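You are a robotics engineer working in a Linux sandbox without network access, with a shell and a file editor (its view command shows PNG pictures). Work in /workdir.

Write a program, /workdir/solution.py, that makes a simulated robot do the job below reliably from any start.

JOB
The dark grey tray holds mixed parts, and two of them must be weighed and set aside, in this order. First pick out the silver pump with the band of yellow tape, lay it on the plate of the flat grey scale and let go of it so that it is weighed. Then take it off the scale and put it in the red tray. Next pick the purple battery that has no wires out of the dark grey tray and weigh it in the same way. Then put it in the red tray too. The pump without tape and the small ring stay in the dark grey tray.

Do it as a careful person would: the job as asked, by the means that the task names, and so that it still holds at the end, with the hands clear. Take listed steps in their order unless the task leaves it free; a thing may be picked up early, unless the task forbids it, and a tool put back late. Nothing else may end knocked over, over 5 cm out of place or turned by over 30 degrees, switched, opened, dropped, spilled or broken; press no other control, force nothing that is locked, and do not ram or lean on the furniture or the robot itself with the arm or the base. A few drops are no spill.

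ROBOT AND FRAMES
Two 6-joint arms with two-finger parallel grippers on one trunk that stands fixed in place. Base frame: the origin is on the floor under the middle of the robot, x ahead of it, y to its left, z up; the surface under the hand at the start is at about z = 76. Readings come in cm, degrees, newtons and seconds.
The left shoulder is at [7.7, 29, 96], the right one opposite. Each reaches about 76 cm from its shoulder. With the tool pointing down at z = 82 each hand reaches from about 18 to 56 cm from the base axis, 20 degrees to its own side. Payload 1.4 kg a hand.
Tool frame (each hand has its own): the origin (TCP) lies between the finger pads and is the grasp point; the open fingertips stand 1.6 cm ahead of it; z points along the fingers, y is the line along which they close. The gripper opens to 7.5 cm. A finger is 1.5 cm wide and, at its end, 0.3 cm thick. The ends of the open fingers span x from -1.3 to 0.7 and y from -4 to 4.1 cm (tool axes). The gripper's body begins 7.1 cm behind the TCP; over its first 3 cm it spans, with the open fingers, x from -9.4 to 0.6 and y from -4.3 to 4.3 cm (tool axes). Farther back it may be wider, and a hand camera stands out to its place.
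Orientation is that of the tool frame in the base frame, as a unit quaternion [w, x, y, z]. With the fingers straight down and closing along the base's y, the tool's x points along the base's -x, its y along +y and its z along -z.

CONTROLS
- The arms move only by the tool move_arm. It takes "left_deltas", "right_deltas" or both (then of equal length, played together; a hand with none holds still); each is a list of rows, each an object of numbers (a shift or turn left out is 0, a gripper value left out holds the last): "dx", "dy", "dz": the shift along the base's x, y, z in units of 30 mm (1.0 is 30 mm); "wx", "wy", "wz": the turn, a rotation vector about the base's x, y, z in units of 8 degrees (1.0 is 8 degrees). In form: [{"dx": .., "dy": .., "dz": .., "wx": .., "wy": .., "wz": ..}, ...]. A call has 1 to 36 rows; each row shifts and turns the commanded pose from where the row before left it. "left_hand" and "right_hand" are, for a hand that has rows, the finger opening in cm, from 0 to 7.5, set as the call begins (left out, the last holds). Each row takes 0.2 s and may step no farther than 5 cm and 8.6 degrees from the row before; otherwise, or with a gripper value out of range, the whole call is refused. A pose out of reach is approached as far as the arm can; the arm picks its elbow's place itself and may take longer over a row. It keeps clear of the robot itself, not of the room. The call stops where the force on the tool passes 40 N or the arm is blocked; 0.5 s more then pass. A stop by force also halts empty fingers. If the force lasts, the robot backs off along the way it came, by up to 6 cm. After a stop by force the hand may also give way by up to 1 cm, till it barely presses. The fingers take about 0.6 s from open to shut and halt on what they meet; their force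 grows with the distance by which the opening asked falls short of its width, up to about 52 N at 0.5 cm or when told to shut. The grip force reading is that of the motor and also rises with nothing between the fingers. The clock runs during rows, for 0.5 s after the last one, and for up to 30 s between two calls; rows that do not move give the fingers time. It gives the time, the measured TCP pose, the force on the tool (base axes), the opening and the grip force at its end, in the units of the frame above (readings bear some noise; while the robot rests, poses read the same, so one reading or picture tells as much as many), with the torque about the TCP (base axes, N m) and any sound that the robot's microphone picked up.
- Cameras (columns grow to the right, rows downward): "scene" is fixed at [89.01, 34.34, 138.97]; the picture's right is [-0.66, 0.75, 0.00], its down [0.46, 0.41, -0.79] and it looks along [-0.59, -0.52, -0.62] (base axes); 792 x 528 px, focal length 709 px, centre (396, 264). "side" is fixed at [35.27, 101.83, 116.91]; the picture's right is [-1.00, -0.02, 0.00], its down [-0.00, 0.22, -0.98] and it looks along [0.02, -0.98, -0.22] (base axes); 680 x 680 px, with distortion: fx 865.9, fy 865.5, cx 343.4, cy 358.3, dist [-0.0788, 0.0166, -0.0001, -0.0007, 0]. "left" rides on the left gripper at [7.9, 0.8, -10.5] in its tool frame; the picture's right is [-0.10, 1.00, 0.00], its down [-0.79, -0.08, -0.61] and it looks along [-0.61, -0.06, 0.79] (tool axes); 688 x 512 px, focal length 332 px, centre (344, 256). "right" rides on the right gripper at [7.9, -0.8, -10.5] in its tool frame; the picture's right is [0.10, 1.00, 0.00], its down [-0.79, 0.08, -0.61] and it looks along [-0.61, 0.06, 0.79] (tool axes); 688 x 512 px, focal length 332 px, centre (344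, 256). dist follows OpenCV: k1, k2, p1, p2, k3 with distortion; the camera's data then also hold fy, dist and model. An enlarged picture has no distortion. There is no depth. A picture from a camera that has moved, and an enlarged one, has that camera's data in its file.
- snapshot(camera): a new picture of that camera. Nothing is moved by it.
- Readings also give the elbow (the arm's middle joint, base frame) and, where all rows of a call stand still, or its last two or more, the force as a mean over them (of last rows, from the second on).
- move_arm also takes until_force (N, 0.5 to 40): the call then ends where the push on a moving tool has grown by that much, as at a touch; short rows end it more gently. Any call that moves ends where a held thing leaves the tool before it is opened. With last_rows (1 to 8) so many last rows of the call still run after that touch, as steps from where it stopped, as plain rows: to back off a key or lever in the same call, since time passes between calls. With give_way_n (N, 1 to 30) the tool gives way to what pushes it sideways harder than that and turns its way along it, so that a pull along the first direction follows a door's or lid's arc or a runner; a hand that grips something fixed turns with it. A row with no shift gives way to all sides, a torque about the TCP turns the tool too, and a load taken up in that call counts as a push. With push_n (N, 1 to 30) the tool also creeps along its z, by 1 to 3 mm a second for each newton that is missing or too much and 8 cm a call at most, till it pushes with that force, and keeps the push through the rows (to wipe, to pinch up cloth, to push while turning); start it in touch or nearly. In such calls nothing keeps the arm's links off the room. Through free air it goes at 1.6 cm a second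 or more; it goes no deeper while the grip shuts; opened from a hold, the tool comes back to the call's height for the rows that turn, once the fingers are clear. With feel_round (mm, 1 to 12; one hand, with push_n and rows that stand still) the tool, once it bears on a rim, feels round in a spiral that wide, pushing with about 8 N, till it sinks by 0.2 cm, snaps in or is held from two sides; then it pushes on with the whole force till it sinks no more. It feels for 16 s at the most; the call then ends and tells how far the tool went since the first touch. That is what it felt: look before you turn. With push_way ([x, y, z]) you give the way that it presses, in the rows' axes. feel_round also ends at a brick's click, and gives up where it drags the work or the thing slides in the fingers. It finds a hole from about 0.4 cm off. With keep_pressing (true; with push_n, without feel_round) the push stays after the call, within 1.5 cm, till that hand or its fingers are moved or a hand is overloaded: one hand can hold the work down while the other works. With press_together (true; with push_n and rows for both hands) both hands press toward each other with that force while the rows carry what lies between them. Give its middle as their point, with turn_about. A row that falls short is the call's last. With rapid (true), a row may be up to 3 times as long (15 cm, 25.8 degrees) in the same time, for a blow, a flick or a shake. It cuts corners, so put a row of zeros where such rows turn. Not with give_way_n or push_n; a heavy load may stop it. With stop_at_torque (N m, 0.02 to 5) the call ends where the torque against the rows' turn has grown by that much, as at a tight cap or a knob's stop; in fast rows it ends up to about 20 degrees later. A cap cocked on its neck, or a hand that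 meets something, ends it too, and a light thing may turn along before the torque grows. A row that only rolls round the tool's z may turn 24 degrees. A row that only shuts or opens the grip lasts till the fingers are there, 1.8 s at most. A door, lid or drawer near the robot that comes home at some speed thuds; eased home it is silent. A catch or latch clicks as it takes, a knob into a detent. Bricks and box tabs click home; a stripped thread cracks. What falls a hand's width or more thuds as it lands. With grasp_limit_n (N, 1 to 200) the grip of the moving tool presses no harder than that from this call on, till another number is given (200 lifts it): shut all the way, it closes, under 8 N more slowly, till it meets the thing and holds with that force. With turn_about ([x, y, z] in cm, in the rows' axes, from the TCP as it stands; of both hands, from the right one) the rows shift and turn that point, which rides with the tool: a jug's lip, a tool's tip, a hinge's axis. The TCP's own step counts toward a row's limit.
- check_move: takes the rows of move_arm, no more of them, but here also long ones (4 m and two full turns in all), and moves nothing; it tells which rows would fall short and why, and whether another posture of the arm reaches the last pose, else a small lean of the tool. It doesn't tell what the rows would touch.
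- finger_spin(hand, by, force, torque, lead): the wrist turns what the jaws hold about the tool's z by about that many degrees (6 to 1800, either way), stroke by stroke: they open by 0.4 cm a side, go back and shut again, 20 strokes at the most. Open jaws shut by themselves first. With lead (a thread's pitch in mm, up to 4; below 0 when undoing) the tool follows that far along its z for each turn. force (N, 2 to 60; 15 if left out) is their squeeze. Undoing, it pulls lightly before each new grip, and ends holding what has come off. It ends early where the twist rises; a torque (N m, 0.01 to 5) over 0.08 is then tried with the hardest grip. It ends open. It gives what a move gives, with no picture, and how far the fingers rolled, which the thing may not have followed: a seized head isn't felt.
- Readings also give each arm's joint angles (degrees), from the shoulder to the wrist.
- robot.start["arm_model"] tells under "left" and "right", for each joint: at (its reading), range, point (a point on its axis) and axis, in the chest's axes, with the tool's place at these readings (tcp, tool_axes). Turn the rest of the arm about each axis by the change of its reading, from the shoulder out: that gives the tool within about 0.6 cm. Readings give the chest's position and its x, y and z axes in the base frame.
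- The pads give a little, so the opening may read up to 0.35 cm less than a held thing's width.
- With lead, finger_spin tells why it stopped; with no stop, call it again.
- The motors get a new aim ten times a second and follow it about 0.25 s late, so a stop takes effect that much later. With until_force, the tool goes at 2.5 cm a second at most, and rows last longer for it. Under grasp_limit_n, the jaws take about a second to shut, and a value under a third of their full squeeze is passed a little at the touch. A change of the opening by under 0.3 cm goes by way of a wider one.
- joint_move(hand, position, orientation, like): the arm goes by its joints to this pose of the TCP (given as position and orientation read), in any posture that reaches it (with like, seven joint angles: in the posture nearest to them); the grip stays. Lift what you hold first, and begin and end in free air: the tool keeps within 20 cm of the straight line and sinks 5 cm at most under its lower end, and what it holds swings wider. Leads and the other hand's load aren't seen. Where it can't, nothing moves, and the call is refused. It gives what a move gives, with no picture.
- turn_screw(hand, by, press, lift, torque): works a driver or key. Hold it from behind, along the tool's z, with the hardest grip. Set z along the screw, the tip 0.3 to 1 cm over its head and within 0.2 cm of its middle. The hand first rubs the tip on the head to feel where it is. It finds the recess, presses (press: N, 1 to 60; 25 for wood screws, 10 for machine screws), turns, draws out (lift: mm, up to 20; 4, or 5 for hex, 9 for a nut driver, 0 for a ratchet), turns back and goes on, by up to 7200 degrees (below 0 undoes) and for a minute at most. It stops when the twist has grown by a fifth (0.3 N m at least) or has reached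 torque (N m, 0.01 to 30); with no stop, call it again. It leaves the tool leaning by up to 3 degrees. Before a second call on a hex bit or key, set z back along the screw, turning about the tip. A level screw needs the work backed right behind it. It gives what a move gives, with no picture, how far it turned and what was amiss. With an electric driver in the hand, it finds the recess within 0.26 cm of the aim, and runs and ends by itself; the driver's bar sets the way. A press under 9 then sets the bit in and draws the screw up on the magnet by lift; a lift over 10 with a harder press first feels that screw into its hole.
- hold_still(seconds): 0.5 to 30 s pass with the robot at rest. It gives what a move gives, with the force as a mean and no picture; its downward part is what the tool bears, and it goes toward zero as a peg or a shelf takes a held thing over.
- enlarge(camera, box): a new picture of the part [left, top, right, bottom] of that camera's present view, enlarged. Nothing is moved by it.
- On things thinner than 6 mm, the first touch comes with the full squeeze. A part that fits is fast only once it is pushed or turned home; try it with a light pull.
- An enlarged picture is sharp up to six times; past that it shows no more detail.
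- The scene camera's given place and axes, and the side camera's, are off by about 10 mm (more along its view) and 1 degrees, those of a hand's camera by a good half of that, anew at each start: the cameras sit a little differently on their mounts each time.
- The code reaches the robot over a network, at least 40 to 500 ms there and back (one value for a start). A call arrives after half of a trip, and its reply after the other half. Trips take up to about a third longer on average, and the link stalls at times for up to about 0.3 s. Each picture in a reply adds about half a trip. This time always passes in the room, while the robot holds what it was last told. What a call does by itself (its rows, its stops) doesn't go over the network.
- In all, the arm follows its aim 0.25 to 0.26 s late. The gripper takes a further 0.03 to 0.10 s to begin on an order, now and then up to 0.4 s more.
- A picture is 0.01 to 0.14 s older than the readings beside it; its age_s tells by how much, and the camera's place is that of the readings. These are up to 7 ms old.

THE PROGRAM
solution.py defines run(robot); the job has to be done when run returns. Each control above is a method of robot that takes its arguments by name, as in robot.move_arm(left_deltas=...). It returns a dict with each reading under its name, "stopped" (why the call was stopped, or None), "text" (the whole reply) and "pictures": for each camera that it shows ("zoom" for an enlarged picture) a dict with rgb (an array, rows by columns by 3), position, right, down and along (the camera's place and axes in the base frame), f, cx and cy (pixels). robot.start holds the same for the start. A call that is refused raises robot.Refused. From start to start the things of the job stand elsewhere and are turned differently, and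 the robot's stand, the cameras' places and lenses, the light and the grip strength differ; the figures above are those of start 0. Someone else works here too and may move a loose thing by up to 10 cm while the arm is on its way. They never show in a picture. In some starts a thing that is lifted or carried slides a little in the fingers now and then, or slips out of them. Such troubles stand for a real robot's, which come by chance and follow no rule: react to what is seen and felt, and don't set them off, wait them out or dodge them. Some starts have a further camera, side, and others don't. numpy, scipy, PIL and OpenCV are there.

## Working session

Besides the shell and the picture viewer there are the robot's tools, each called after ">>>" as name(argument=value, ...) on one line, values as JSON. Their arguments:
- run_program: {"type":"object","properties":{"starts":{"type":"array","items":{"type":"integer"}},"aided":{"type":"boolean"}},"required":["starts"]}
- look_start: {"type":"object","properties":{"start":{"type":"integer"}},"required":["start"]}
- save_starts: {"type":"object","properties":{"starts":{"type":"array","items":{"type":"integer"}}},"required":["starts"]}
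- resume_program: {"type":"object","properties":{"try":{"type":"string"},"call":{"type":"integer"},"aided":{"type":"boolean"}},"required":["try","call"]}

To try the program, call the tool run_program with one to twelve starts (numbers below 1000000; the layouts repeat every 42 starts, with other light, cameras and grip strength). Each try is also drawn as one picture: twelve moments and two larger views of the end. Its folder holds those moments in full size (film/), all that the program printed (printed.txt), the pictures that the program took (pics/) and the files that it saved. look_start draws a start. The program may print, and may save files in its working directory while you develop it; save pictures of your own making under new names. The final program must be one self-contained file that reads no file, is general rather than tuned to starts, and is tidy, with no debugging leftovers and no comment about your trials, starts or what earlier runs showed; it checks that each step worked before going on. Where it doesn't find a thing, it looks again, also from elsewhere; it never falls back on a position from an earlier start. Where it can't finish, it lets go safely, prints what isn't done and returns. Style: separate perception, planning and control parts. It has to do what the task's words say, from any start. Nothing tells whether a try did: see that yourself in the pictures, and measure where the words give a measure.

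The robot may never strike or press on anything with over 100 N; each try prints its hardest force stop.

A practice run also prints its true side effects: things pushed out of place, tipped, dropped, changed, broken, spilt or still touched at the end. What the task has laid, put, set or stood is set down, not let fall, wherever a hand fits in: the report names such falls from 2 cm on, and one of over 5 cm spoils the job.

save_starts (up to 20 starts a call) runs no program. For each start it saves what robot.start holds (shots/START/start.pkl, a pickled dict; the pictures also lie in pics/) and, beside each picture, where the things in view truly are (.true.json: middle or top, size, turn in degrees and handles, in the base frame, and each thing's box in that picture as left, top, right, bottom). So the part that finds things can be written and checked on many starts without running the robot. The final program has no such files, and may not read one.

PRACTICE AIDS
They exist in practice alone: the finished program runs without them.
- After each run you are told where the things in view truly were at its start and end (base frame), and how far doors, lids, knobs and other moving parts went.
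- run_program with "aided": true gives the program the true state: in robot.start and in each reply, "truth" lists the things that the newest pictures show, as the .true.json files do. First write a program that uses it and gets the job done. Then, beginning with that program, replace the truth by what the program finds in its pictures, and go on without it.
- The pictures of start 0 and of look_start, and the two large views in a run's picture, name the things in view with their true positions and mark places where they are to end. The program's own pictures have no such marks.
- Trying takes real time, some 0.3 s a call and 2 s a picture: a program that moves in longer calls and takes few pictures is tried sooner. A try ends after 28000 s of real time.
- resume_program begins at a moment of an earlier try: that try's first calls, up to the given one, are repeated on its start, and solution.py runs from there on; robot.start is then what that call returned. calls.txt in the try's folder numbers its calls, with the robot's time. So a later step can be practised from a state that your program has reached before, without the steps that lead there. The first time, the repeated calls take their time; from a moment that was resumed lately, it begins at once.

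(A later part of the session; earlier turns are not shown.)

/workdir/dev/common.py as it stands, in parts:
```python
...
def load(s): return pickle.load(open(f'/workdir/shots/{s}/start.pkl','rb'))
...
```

```bash
cd /workdir; cat > dev/ex1.py <<'EOF'
import pickle,sys,numpy as np
np.set_printoptions(precision=2,suppress=True,linewidth=200,floatmode='fixed',sign=' ')
d=pickle.load(open('/workdir/runs/%s/exp.pkl'%sys.argv[1],'rb'))
for i in range(int(sys.argv[2]),int(sys.argv[3])):
    t,c,r,C,R=d[i]; p=d[i-1]
    print('%-5s'%t,'lag',r-c,'dq',r-p[2],'dcmd',np.sign(np.round(c-p[1],2)).astype(int))
EOF
python3 dev/ex1.py 013_start0 1 42
```

```text
down  lag [ 0.16 -0.48 -1.08  0.91  0.32  0.45] dq [ 0.00 -0.02  0.84 -0.70  0.05  0.05] dcmd [ 0  0  1 -1  0  0]
down  lag [ 0.12 -0.33 -0.89  0.69  0.33  0.39] dq [-0.03  0.18  1.05 -1.11  0.01 -0.06] dcmd [ 0  1  1 -1  0  0]
down  lag [ 0.12 -0.44 -0.89  0.57  0.26  0.37] dq [-0.00 -0.07  0.83 -0.99 -0.07 -0.02] dcmd [ 0  1  1 -1  0  0]
down  lag [ 0.13 -0.56 -0.77  0.66  0.42  0.42] dq [ 0.01 -0.05  0.90 -0.76  0.16  0.05] dcmd [ 0  1  1 -1  0  0]
up    lag [ 0.16 -0.47  0.19 -0.03  0.39  0.39] dq [ 0.03  0.03  0.17  0.16 -0.04 -0.03] dcmd [ 0 -1 -1  1  0  0]
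up    lag [ 0.11 -0.15 -0.17  0.27  0.33  0.37] dq [-0.05  0.27 -1.18  1.18 -0.06 -0.02] dcmd [ 0 -1 -1  1  0  0]
up    lag [ 0.14 -0.26  0.54 -0.22  0.36  0.38] dq [ 0.03 -0.14 -0.16  0.40  0.03  0.00] dcmd [ 0 -1 -1  1  0  0]
up    lag [ 0.13 -0.03 -0.08  0.18  0.36  0.37] dq [-0.01  0.22 -1.53  1.31 -0.00 -0.01] dcmd [ 0  0 -1  1  0  0]
up    lag [ 0.10 -0.24  1.00 -0.53  0.26  0.32] dq [-0.03 -0.19  0.13  0.21 -0.10 -0.04] dcmd [ 0  1 -1  1  0  0]
up    lag [ 0.09 -0.05  0.28 -0.01  0.26  0.31] dq [-0.01  0.24 -1.71  1.48 -0.00 -0.01] dcmd [ 0  1 -1  1  0  0]
up    lag [ 0.07 -0.15  0.58 -0.34  0.23  0.41] dq [-0.02 -0.02 -0.75  0.64 -0.03  0.10] dcmd [ 0  1 -1  1  0  0]
up    lag [ 0.09  0.06  0.54 -0.17  0.33  0.43] dq [ 0.02  0.31 -1.14  1.17  0.10  0.03] dcmd [ 0  1 -1  1  0  0]
up    lag [ 0.11  0.18 -0.41  0.19  0.33  0.37] dq [ 0.02  0.26 -2.12  1.39  0.00 -0.07] dcmd [ 0  1 -1  1  0  0]
down  lag [ 0.10 -0.06 -0.80  0.46  0.37  0.41] dq [-0.01 -0.38  0.78 -0.77  0.04  0.05] dcmd [ 0 -1  1 -1  0  0]
down  lag [ 0.11 -0.01 -0.76  0.57  0.42  0.47] dq [ 0.01 -0.06  1.14 -0.88  0.05  0.06] dcmd [ 0 -1  1 -1  0  0]
down  lag [ 0.10 -0.11 -0.38  0.46  0.33  0.36] dq [-0.00 -0.18  1.43 -1.08 -0.09 -0.11] dcmd [ 0 -1  1 -1  0  0]
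down  lag [ 0.10 -0.04 -0.62  0.62  0.33  0.36] dq [ 0.00  0.03  0.76 -0.79  0.00  0.00] dcmd [ 0 -1  1 -1  0  0]
down  lag [ 0.14 -0.19 -0.63  0.61  0.43  0.50] dq [ 0.03 -0.18  0.93 -0.93  0.10  0.14] dcmd [ 0 -1  1 -1  0  0]
down  lag [ 0.11 -0.24 -0.95  0.77  0.35  0.36] dq [-0.03 -0.04  0.59 -0.75 -0.07 -0.15] dcmd [ 0  0  1 -1  0  0]
down  lag [ 0.05 -0.30 -0.82  0.74  0.34  0.30] dq [-0.06 -0.04  0.98 -0.92 -0.02 -0.06] dcmd [ 0  1  1 -1  0  0]
down  lag [ 0.10 -0.38 -0.72  0.58  0.33  0.37] dq [ 0.05 -0.03  0.92 -1.02 -0.01  0.07] dcmd [ 0  1  1 -1  0  0]
x+    lag [ 0.23 -0.87  0.68 -0.14  0.40  0.46] dq [-0.07  0.84 -1.06  0.48  0.03 -0.12] dcmd [-1  1 -1  1 -1 -1]
x+    lag [ 0.30 -0.62  0.29 -0.03  0.42  0.53] dq [-0.12  1.67 -3.04  1.42 -0.03 -0.13] dcmd [-1  1 -1  1 -1 -1]
x+    lag [ 0.26 -0.76  0.38 -0.09  0.41  0.59] dq [-0.23  1.38 -2.79  1.37 -0.06 -0.14] dcmd [-1  1 -1  1 -1 -1]
x+    lag [ 0.30 -0.77  0.49 -0.11  0.55  0.59] dq [-0.16  1.67 -3.08  1.55  0.09 -0.19] dcmd [-1  1 -1  1 -1 -1]
x+    lag [ 0.21 -0.73  0.55 -0.27  0.40  0.54] dq [-0.27  1.92 -3.55  1.64 -0.20 -0.24] dcmd [-1  1 -1  1 -1 -1]
x-    lag [ 0.17  0.72 -0.16  0.22  0.42  0.35] dq [ 0.14 -0.43  2.90 -1.31  0.08  0.00] dcmd [ 1 -1  1 -1  1  1]
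x-    lag [-0.09  1.00 -0.19  0.29  0.32  0.21] dq [-0.07 -1.39  3.16 -1.50 -0.06  0.05] dcmd [ 1 -1  1 -1  1  1]
x-    lag [-0.10  0.96 -0.30  0.22  0.35  0.07] dq [ 0.18 -1.57  2.77 -1.50  0.08  0.06] dcmd [ 1 -1  1 -1  1  1]
x-    lag [-0.23  1.09 -0.43  0.40  0.23 -0.07] dq [ 0.07 -1.29  2.53 -1.12 -0.07  0.06] dcmd [ 1 -1  1 -1  1  1]
x-    lag [-0.23  1.10 -0.56  0.40  0.20 -0.05] dq [ 0.19 -1.31  2.34 -1.21  0.02  0.22] dcmd [ 1 -1  1 -1  1  1]
x-    lag [-0.21  1.01 -0.65  0.58  0.21 -0.04] dq [ 0.22 -1.35  2.23 -0.96  0.05  0.22] dcmd [ 1 -1  1 -1  1  1]
y+    lag [-0.24  0.84 -0.26  0.51  0.11 -0.08] dq [ 0.28  0.23 -0.34  0.15 -0.02  0.27] dcmd [ 1  1 -1  1  1  1]
y+    lag [-0.31  0.45 -0.39  0.35 -0.09 -0.15] dq [ 0.24  0.02 -0.87  0.07 -0.12  0.24] dcmd [ 1  1 -1  1  1  1]
y+    lag [-0.28 -0.06 -0.07  0.05 -0.06 -0.03] dq [ 0.33 -0.09 -0.45 -0.06  0.12  0.43] dcmd [ 1  1 -1  1  1  1]
y+    lag [-0.30 -0.21 -0.12  0.18 -0.22 -0.18] dq [ 0.28  0.29 -0.85  0.39 -0.08  0.16] dcmd [ 1  1 -1  1  1  1]
y-    lag [-0.07  0.16 -0.86  0.47 -0.16  0.05] dq [-0.08 -0.07  0.06  0.03 -0.02 -0.08] dcmd [-1 -1  1 -1 -1 -1]
y-    lag [ 0.08  0.46 -1.05  0.49 -0.03  0.49] dq [-0.15 -0.13  0.58 -0.22  0.05  0.14] dcmd [-1 -1  1 -1 -1 -1]
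y-    lag [ 0.27  0.80 -1.11  0.66 -0.00  0.51] dq [-0.12 -0.07  0.69 -0.06 -0.06 -0.30] dcmd [-1 -1  1 -1 -1 -1]
y-    lag [ 0.17  1.17 -1.11  0.74  0.22  0.54] dq [-0.41 -0.02  0.73 -0.14  0.14 -0.29] dcmd [-1 -1  1 -1 -1 -1]
y-    lag [ 0.21  1.15 -0.65  0.55  0.16  0.54] dq [-0.27 -0.41  1.16 -0.40 -0.13 -0.32] dcmd [-1 -1  1 -1 -1 -1]
```

```bash
cd /workdir; python3 dev/ex1.py 013_start3 43 75 | cut -c1-100; python3 dev/ex1.py 013_start3 22 33 | cut -c1-100
```

```text
down  lag [-0.15  0.57 -0.70  0.58 -0.35 -0.35] dq [ 0.02  0.03  0.48 -0.76  0.01  0.01] dcmd [ 0  1
down  lag [-0.17  0.39 -0.67  0.46 -0.34 -0.39] dq [-0.02  0.09  0.58 -0.93  0.01 -0.04] dcmd [ 0  1
down  lag [-0.17  0.06 -0.62  0.58 -0.39 -0.39] dq [ 0.00 -0.05  0.58 -0.68 -0.05  0.00] dcmd [ 0  1
down  lag [-0.17 -0.14 -0.52  0.43 -0.38 -0.40] dq [-0.00  0.08  0.62 -0.95  0.01 -0.01] dcmd [ 0  1
up    lag [-0.08  0.05  0.17 -0.13 -0.27 -0.31] dq [ 0.09 -0.09  0.17  0.24  0.11  0.09] dcmd [ 0 -1
up    lag [-0.17  0.41  0.03  0.02 -0.35 -0.37] dq [-0.09  0.08 -0.66  0.95 -0.08 -0.06] dcmd [ 0 -1
up    lag [-0.10  0.60  0.38 -0.11 -0.30 -0.29] dq [ 0.07 -0.07 -0.20  0.68  0.05  0.08] dcmd [ 0 -1
up    lag [-0.15  0.83  0.07 -0.04 -0.31 -0.34] dq [-0.05 -0.03 -0.86  0.89 -0.01 -0.05] dcmd [ 0 -1
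up    lag [-0.17  0.97  0.17 -0.02 -0.32 -0.35] dq [-0.02 -0.11 -0.47  0.83 -0.01 -0.01] dcmd [ 0 -1
up    lag [-0.13  0.99  0.52 -0.39 -0.31 -0.31] dq [ 0.04 -0.21 -0.25  0.46  0.01  0.04] dcmd [ 0 -1
up    lag [-0.12  0.87  0.70 -0.45 -0.31 -0.30] dq [ 0.01 -0.34 -0.43  0.77  0.00  0.01] dcmd [ 0 -1
up    lag [-0.14  0.97  0.38 -0.23 -0.31 -0.32] dq [-0.02 -0.11 -0.94  1.05 -0.00 -0.02] dcmd [ 0 -1
up    lag [-0.15  1.06  0.26 -0.11 -0.37 -0.32] dq [-0.01 -0.10 -0.75  0.95 -0.06 -0.00] dcmd [ 0 -1
down  lag [-0.16  0.94 -0.45  0.47 -0.36 -0.34] dq [-0.01  0.07 -0.07 -0.26  0.01 -0.02] dcmd [ 0  1
down  lag [-0.15  0.65 -0.49  0.28 -0.35 -0.46] dq [ 0.01 -0.08  0.58 -1.01  0.01 -0.12] dcmd [ 0  1
down  lag [-0.12  0.53 -0.81  0.64 -0.29 -0.33] dq [ 0.03  0.09  0.28 -0.47  0.07  0.13] dcmd [ 0  1
down  lag [-0.10  0.27 -0.64  0.46 -0.27 -0.32] dq [ 0.02 -0.03  0.76 -1.00  0.01  0.00] dcmd [ 0  1
down  lag [-0.16  0.11 -0.87  0.69 -0.33 -0.39] dq [-0.07  0.08  0.35 -0.59 -0.06 -0.07] dcmd [ 0  1
down  lag [-0.16 -0.11 -0.73  0.51 -0.32 -0.40] dq [ 0.00  0.04  0.70 -0.99  0.01 -0.01] dcmd [ 0  1
down  lag [-0.14 -0.15 -0.93  0.50 -0.31 -0.39] dq [ 0.02  0.22  0.34 -0.82  0.01  0.01] dcmd [ 0  1
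down  lag [-0.09 -0.27 -0.85  0.54 -0.31 -0.34] dq [ 0.05  0.16  0.61 -0.77  0.01  0.05] dcmd [ 0  1
x+    lag [ 0.02 -0.15  0.06  0.31 -0.30 -0.08] dq [-0.21  0.81 -0.18  0.13 -0.05 -0.06] dcmd [-1  1
x+    lag [ 0.18 -0.44  0.30 -0.11 -0.16  0.05] dq [-0.14  0.42 -0.85 -0.04  0.09 -0.17] dcmd [-1  1
x+    lag [ 0.20 -0.42  0.45 -0.27 -0.15  0.18] dq [-0.29  0.73 -0.97  0.23 -0.04 -0.17] dcmd [-1  1
x+    lag [ 0.16 -0.47  0.59 -0.35 -0.16  0.14] dq [-0.34  0.66 -1.00  0.31 -0.06 -0.34] dcmd [-1  1
x+    lag [ 0.13 -0.54  0.39 -0.09 -0.16  0.11] dq [-0.32  0.66 -1.36  0.68 -0.05 -0.32] dcmd [-1  1
x-    lag [-0.03  0.20 -0.84  0.38 -0.20 -0.16] dq [ 0.13  0.01 -0.07  0.06  0.01  0.01] dcmd [ 1 -1
x-    lag [-0.18  0.74 -0.57  0.34 -0.24 -0.39] dq [ 0.15 -0.18  1.40 -0.44  0.00  0.07] dcmd [ 1 -1
x-    lag [-0.28  1.14 -0.61  0.48 -0.27 -0.46] dq [ 0.21 -0.31  1.08 -0.24  0.03  0.23] dcmd [ 1 -1
x-    lag [-0.25  1.20 -0.78  0.50 -0.22 -0.45] dq [ 0.33 -0.64  0.92 -0.36  0.10  0.32] dcmd [ 1 -1
x-    lag [-0.26  1.11 -0.63  0.37 -0.32 -0.45] dq [ 0.30 -0.79  1.24 -0.49 -0.06  0.31] dcmd [ 1 -1
x-    lag [-0.18  1.06 -0.71  0.51 -0.32 -0.37] dq [ 0.40 -0.74  0.98 -0.22  0.06  0.39] dcmd [ 1 -1
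x+    lag [ 0.17 -0.77  0.32 -0.17  0.19  0.31] dq [-0.09  0.53 -1.79  0.70 -0.05 -0.15] dcmd [-1  1
x+    lag [ 0.14 -0.72  0.45 -0.24  0.31  0.25] dq [-0.23  1.46 -2.53  1.24  0.07 -0.27] dcmd [-1  1
x+    lag [ 0.11 -0.64  0.23 -0.10  0.30  0.22] dq [-0.22  1.62 -3.11  1.57 -0.06 -0.22] dcmd [-1  1
x+    lag [ 0.09 -0.79  0.77 -0.51  0.32  0.36] dq [-0.21  1.53 -2.66  1.17 -0.03 -0.05] dcmd [-1  1
x+    lag [ 0.17 -1.14  1.18 -0.69  0.29  0.30] dq [-0.10  1.54 -3.22  1.63 -0.08 -0.25] dcmd [-1  1
x-    lag [ 0.03  0.59 -0.18  0.18  0.34  0.25] dq [ 0.04 -0.16  2.27 -0.94  0.10  0.13] dcmd [ 1 -1
x-    lag [-0.07  1.49 -0.91  0.68  0.21  0.05] dq [ 0.09 -0.78  2.47 -1.09 -0.08 -0.01] dcmd [ 1 -1
x-    lag [-0.16  1.14 -0.47  0.42  0.12 -0.16] dq [ 0.10 -1.88  3.33 -1.69 -0.04 -0.01] dcmd [ 1 -1
x-    lag [-0.21  1.02 -0.41  0.35  0.19 -0.20] dq [ 0.14 -1.54  2.72 -1.38  0.12  0.16] dcmd [ 1 -1
x-    lag [-0.37  1.31 -0.78  0.41  0.01 -0.33] dq [ 0.04 -1.05  2.10 -1.15 -0.12  0.07] dcmd [ 1 -1
x-    lag [-0.27  0.92 -0.16  0.14  0.04 -0.23] dq [ 0.30 -1.65  2.95 -1.41  0.07  0.31] dcmd [ 1 -1
```

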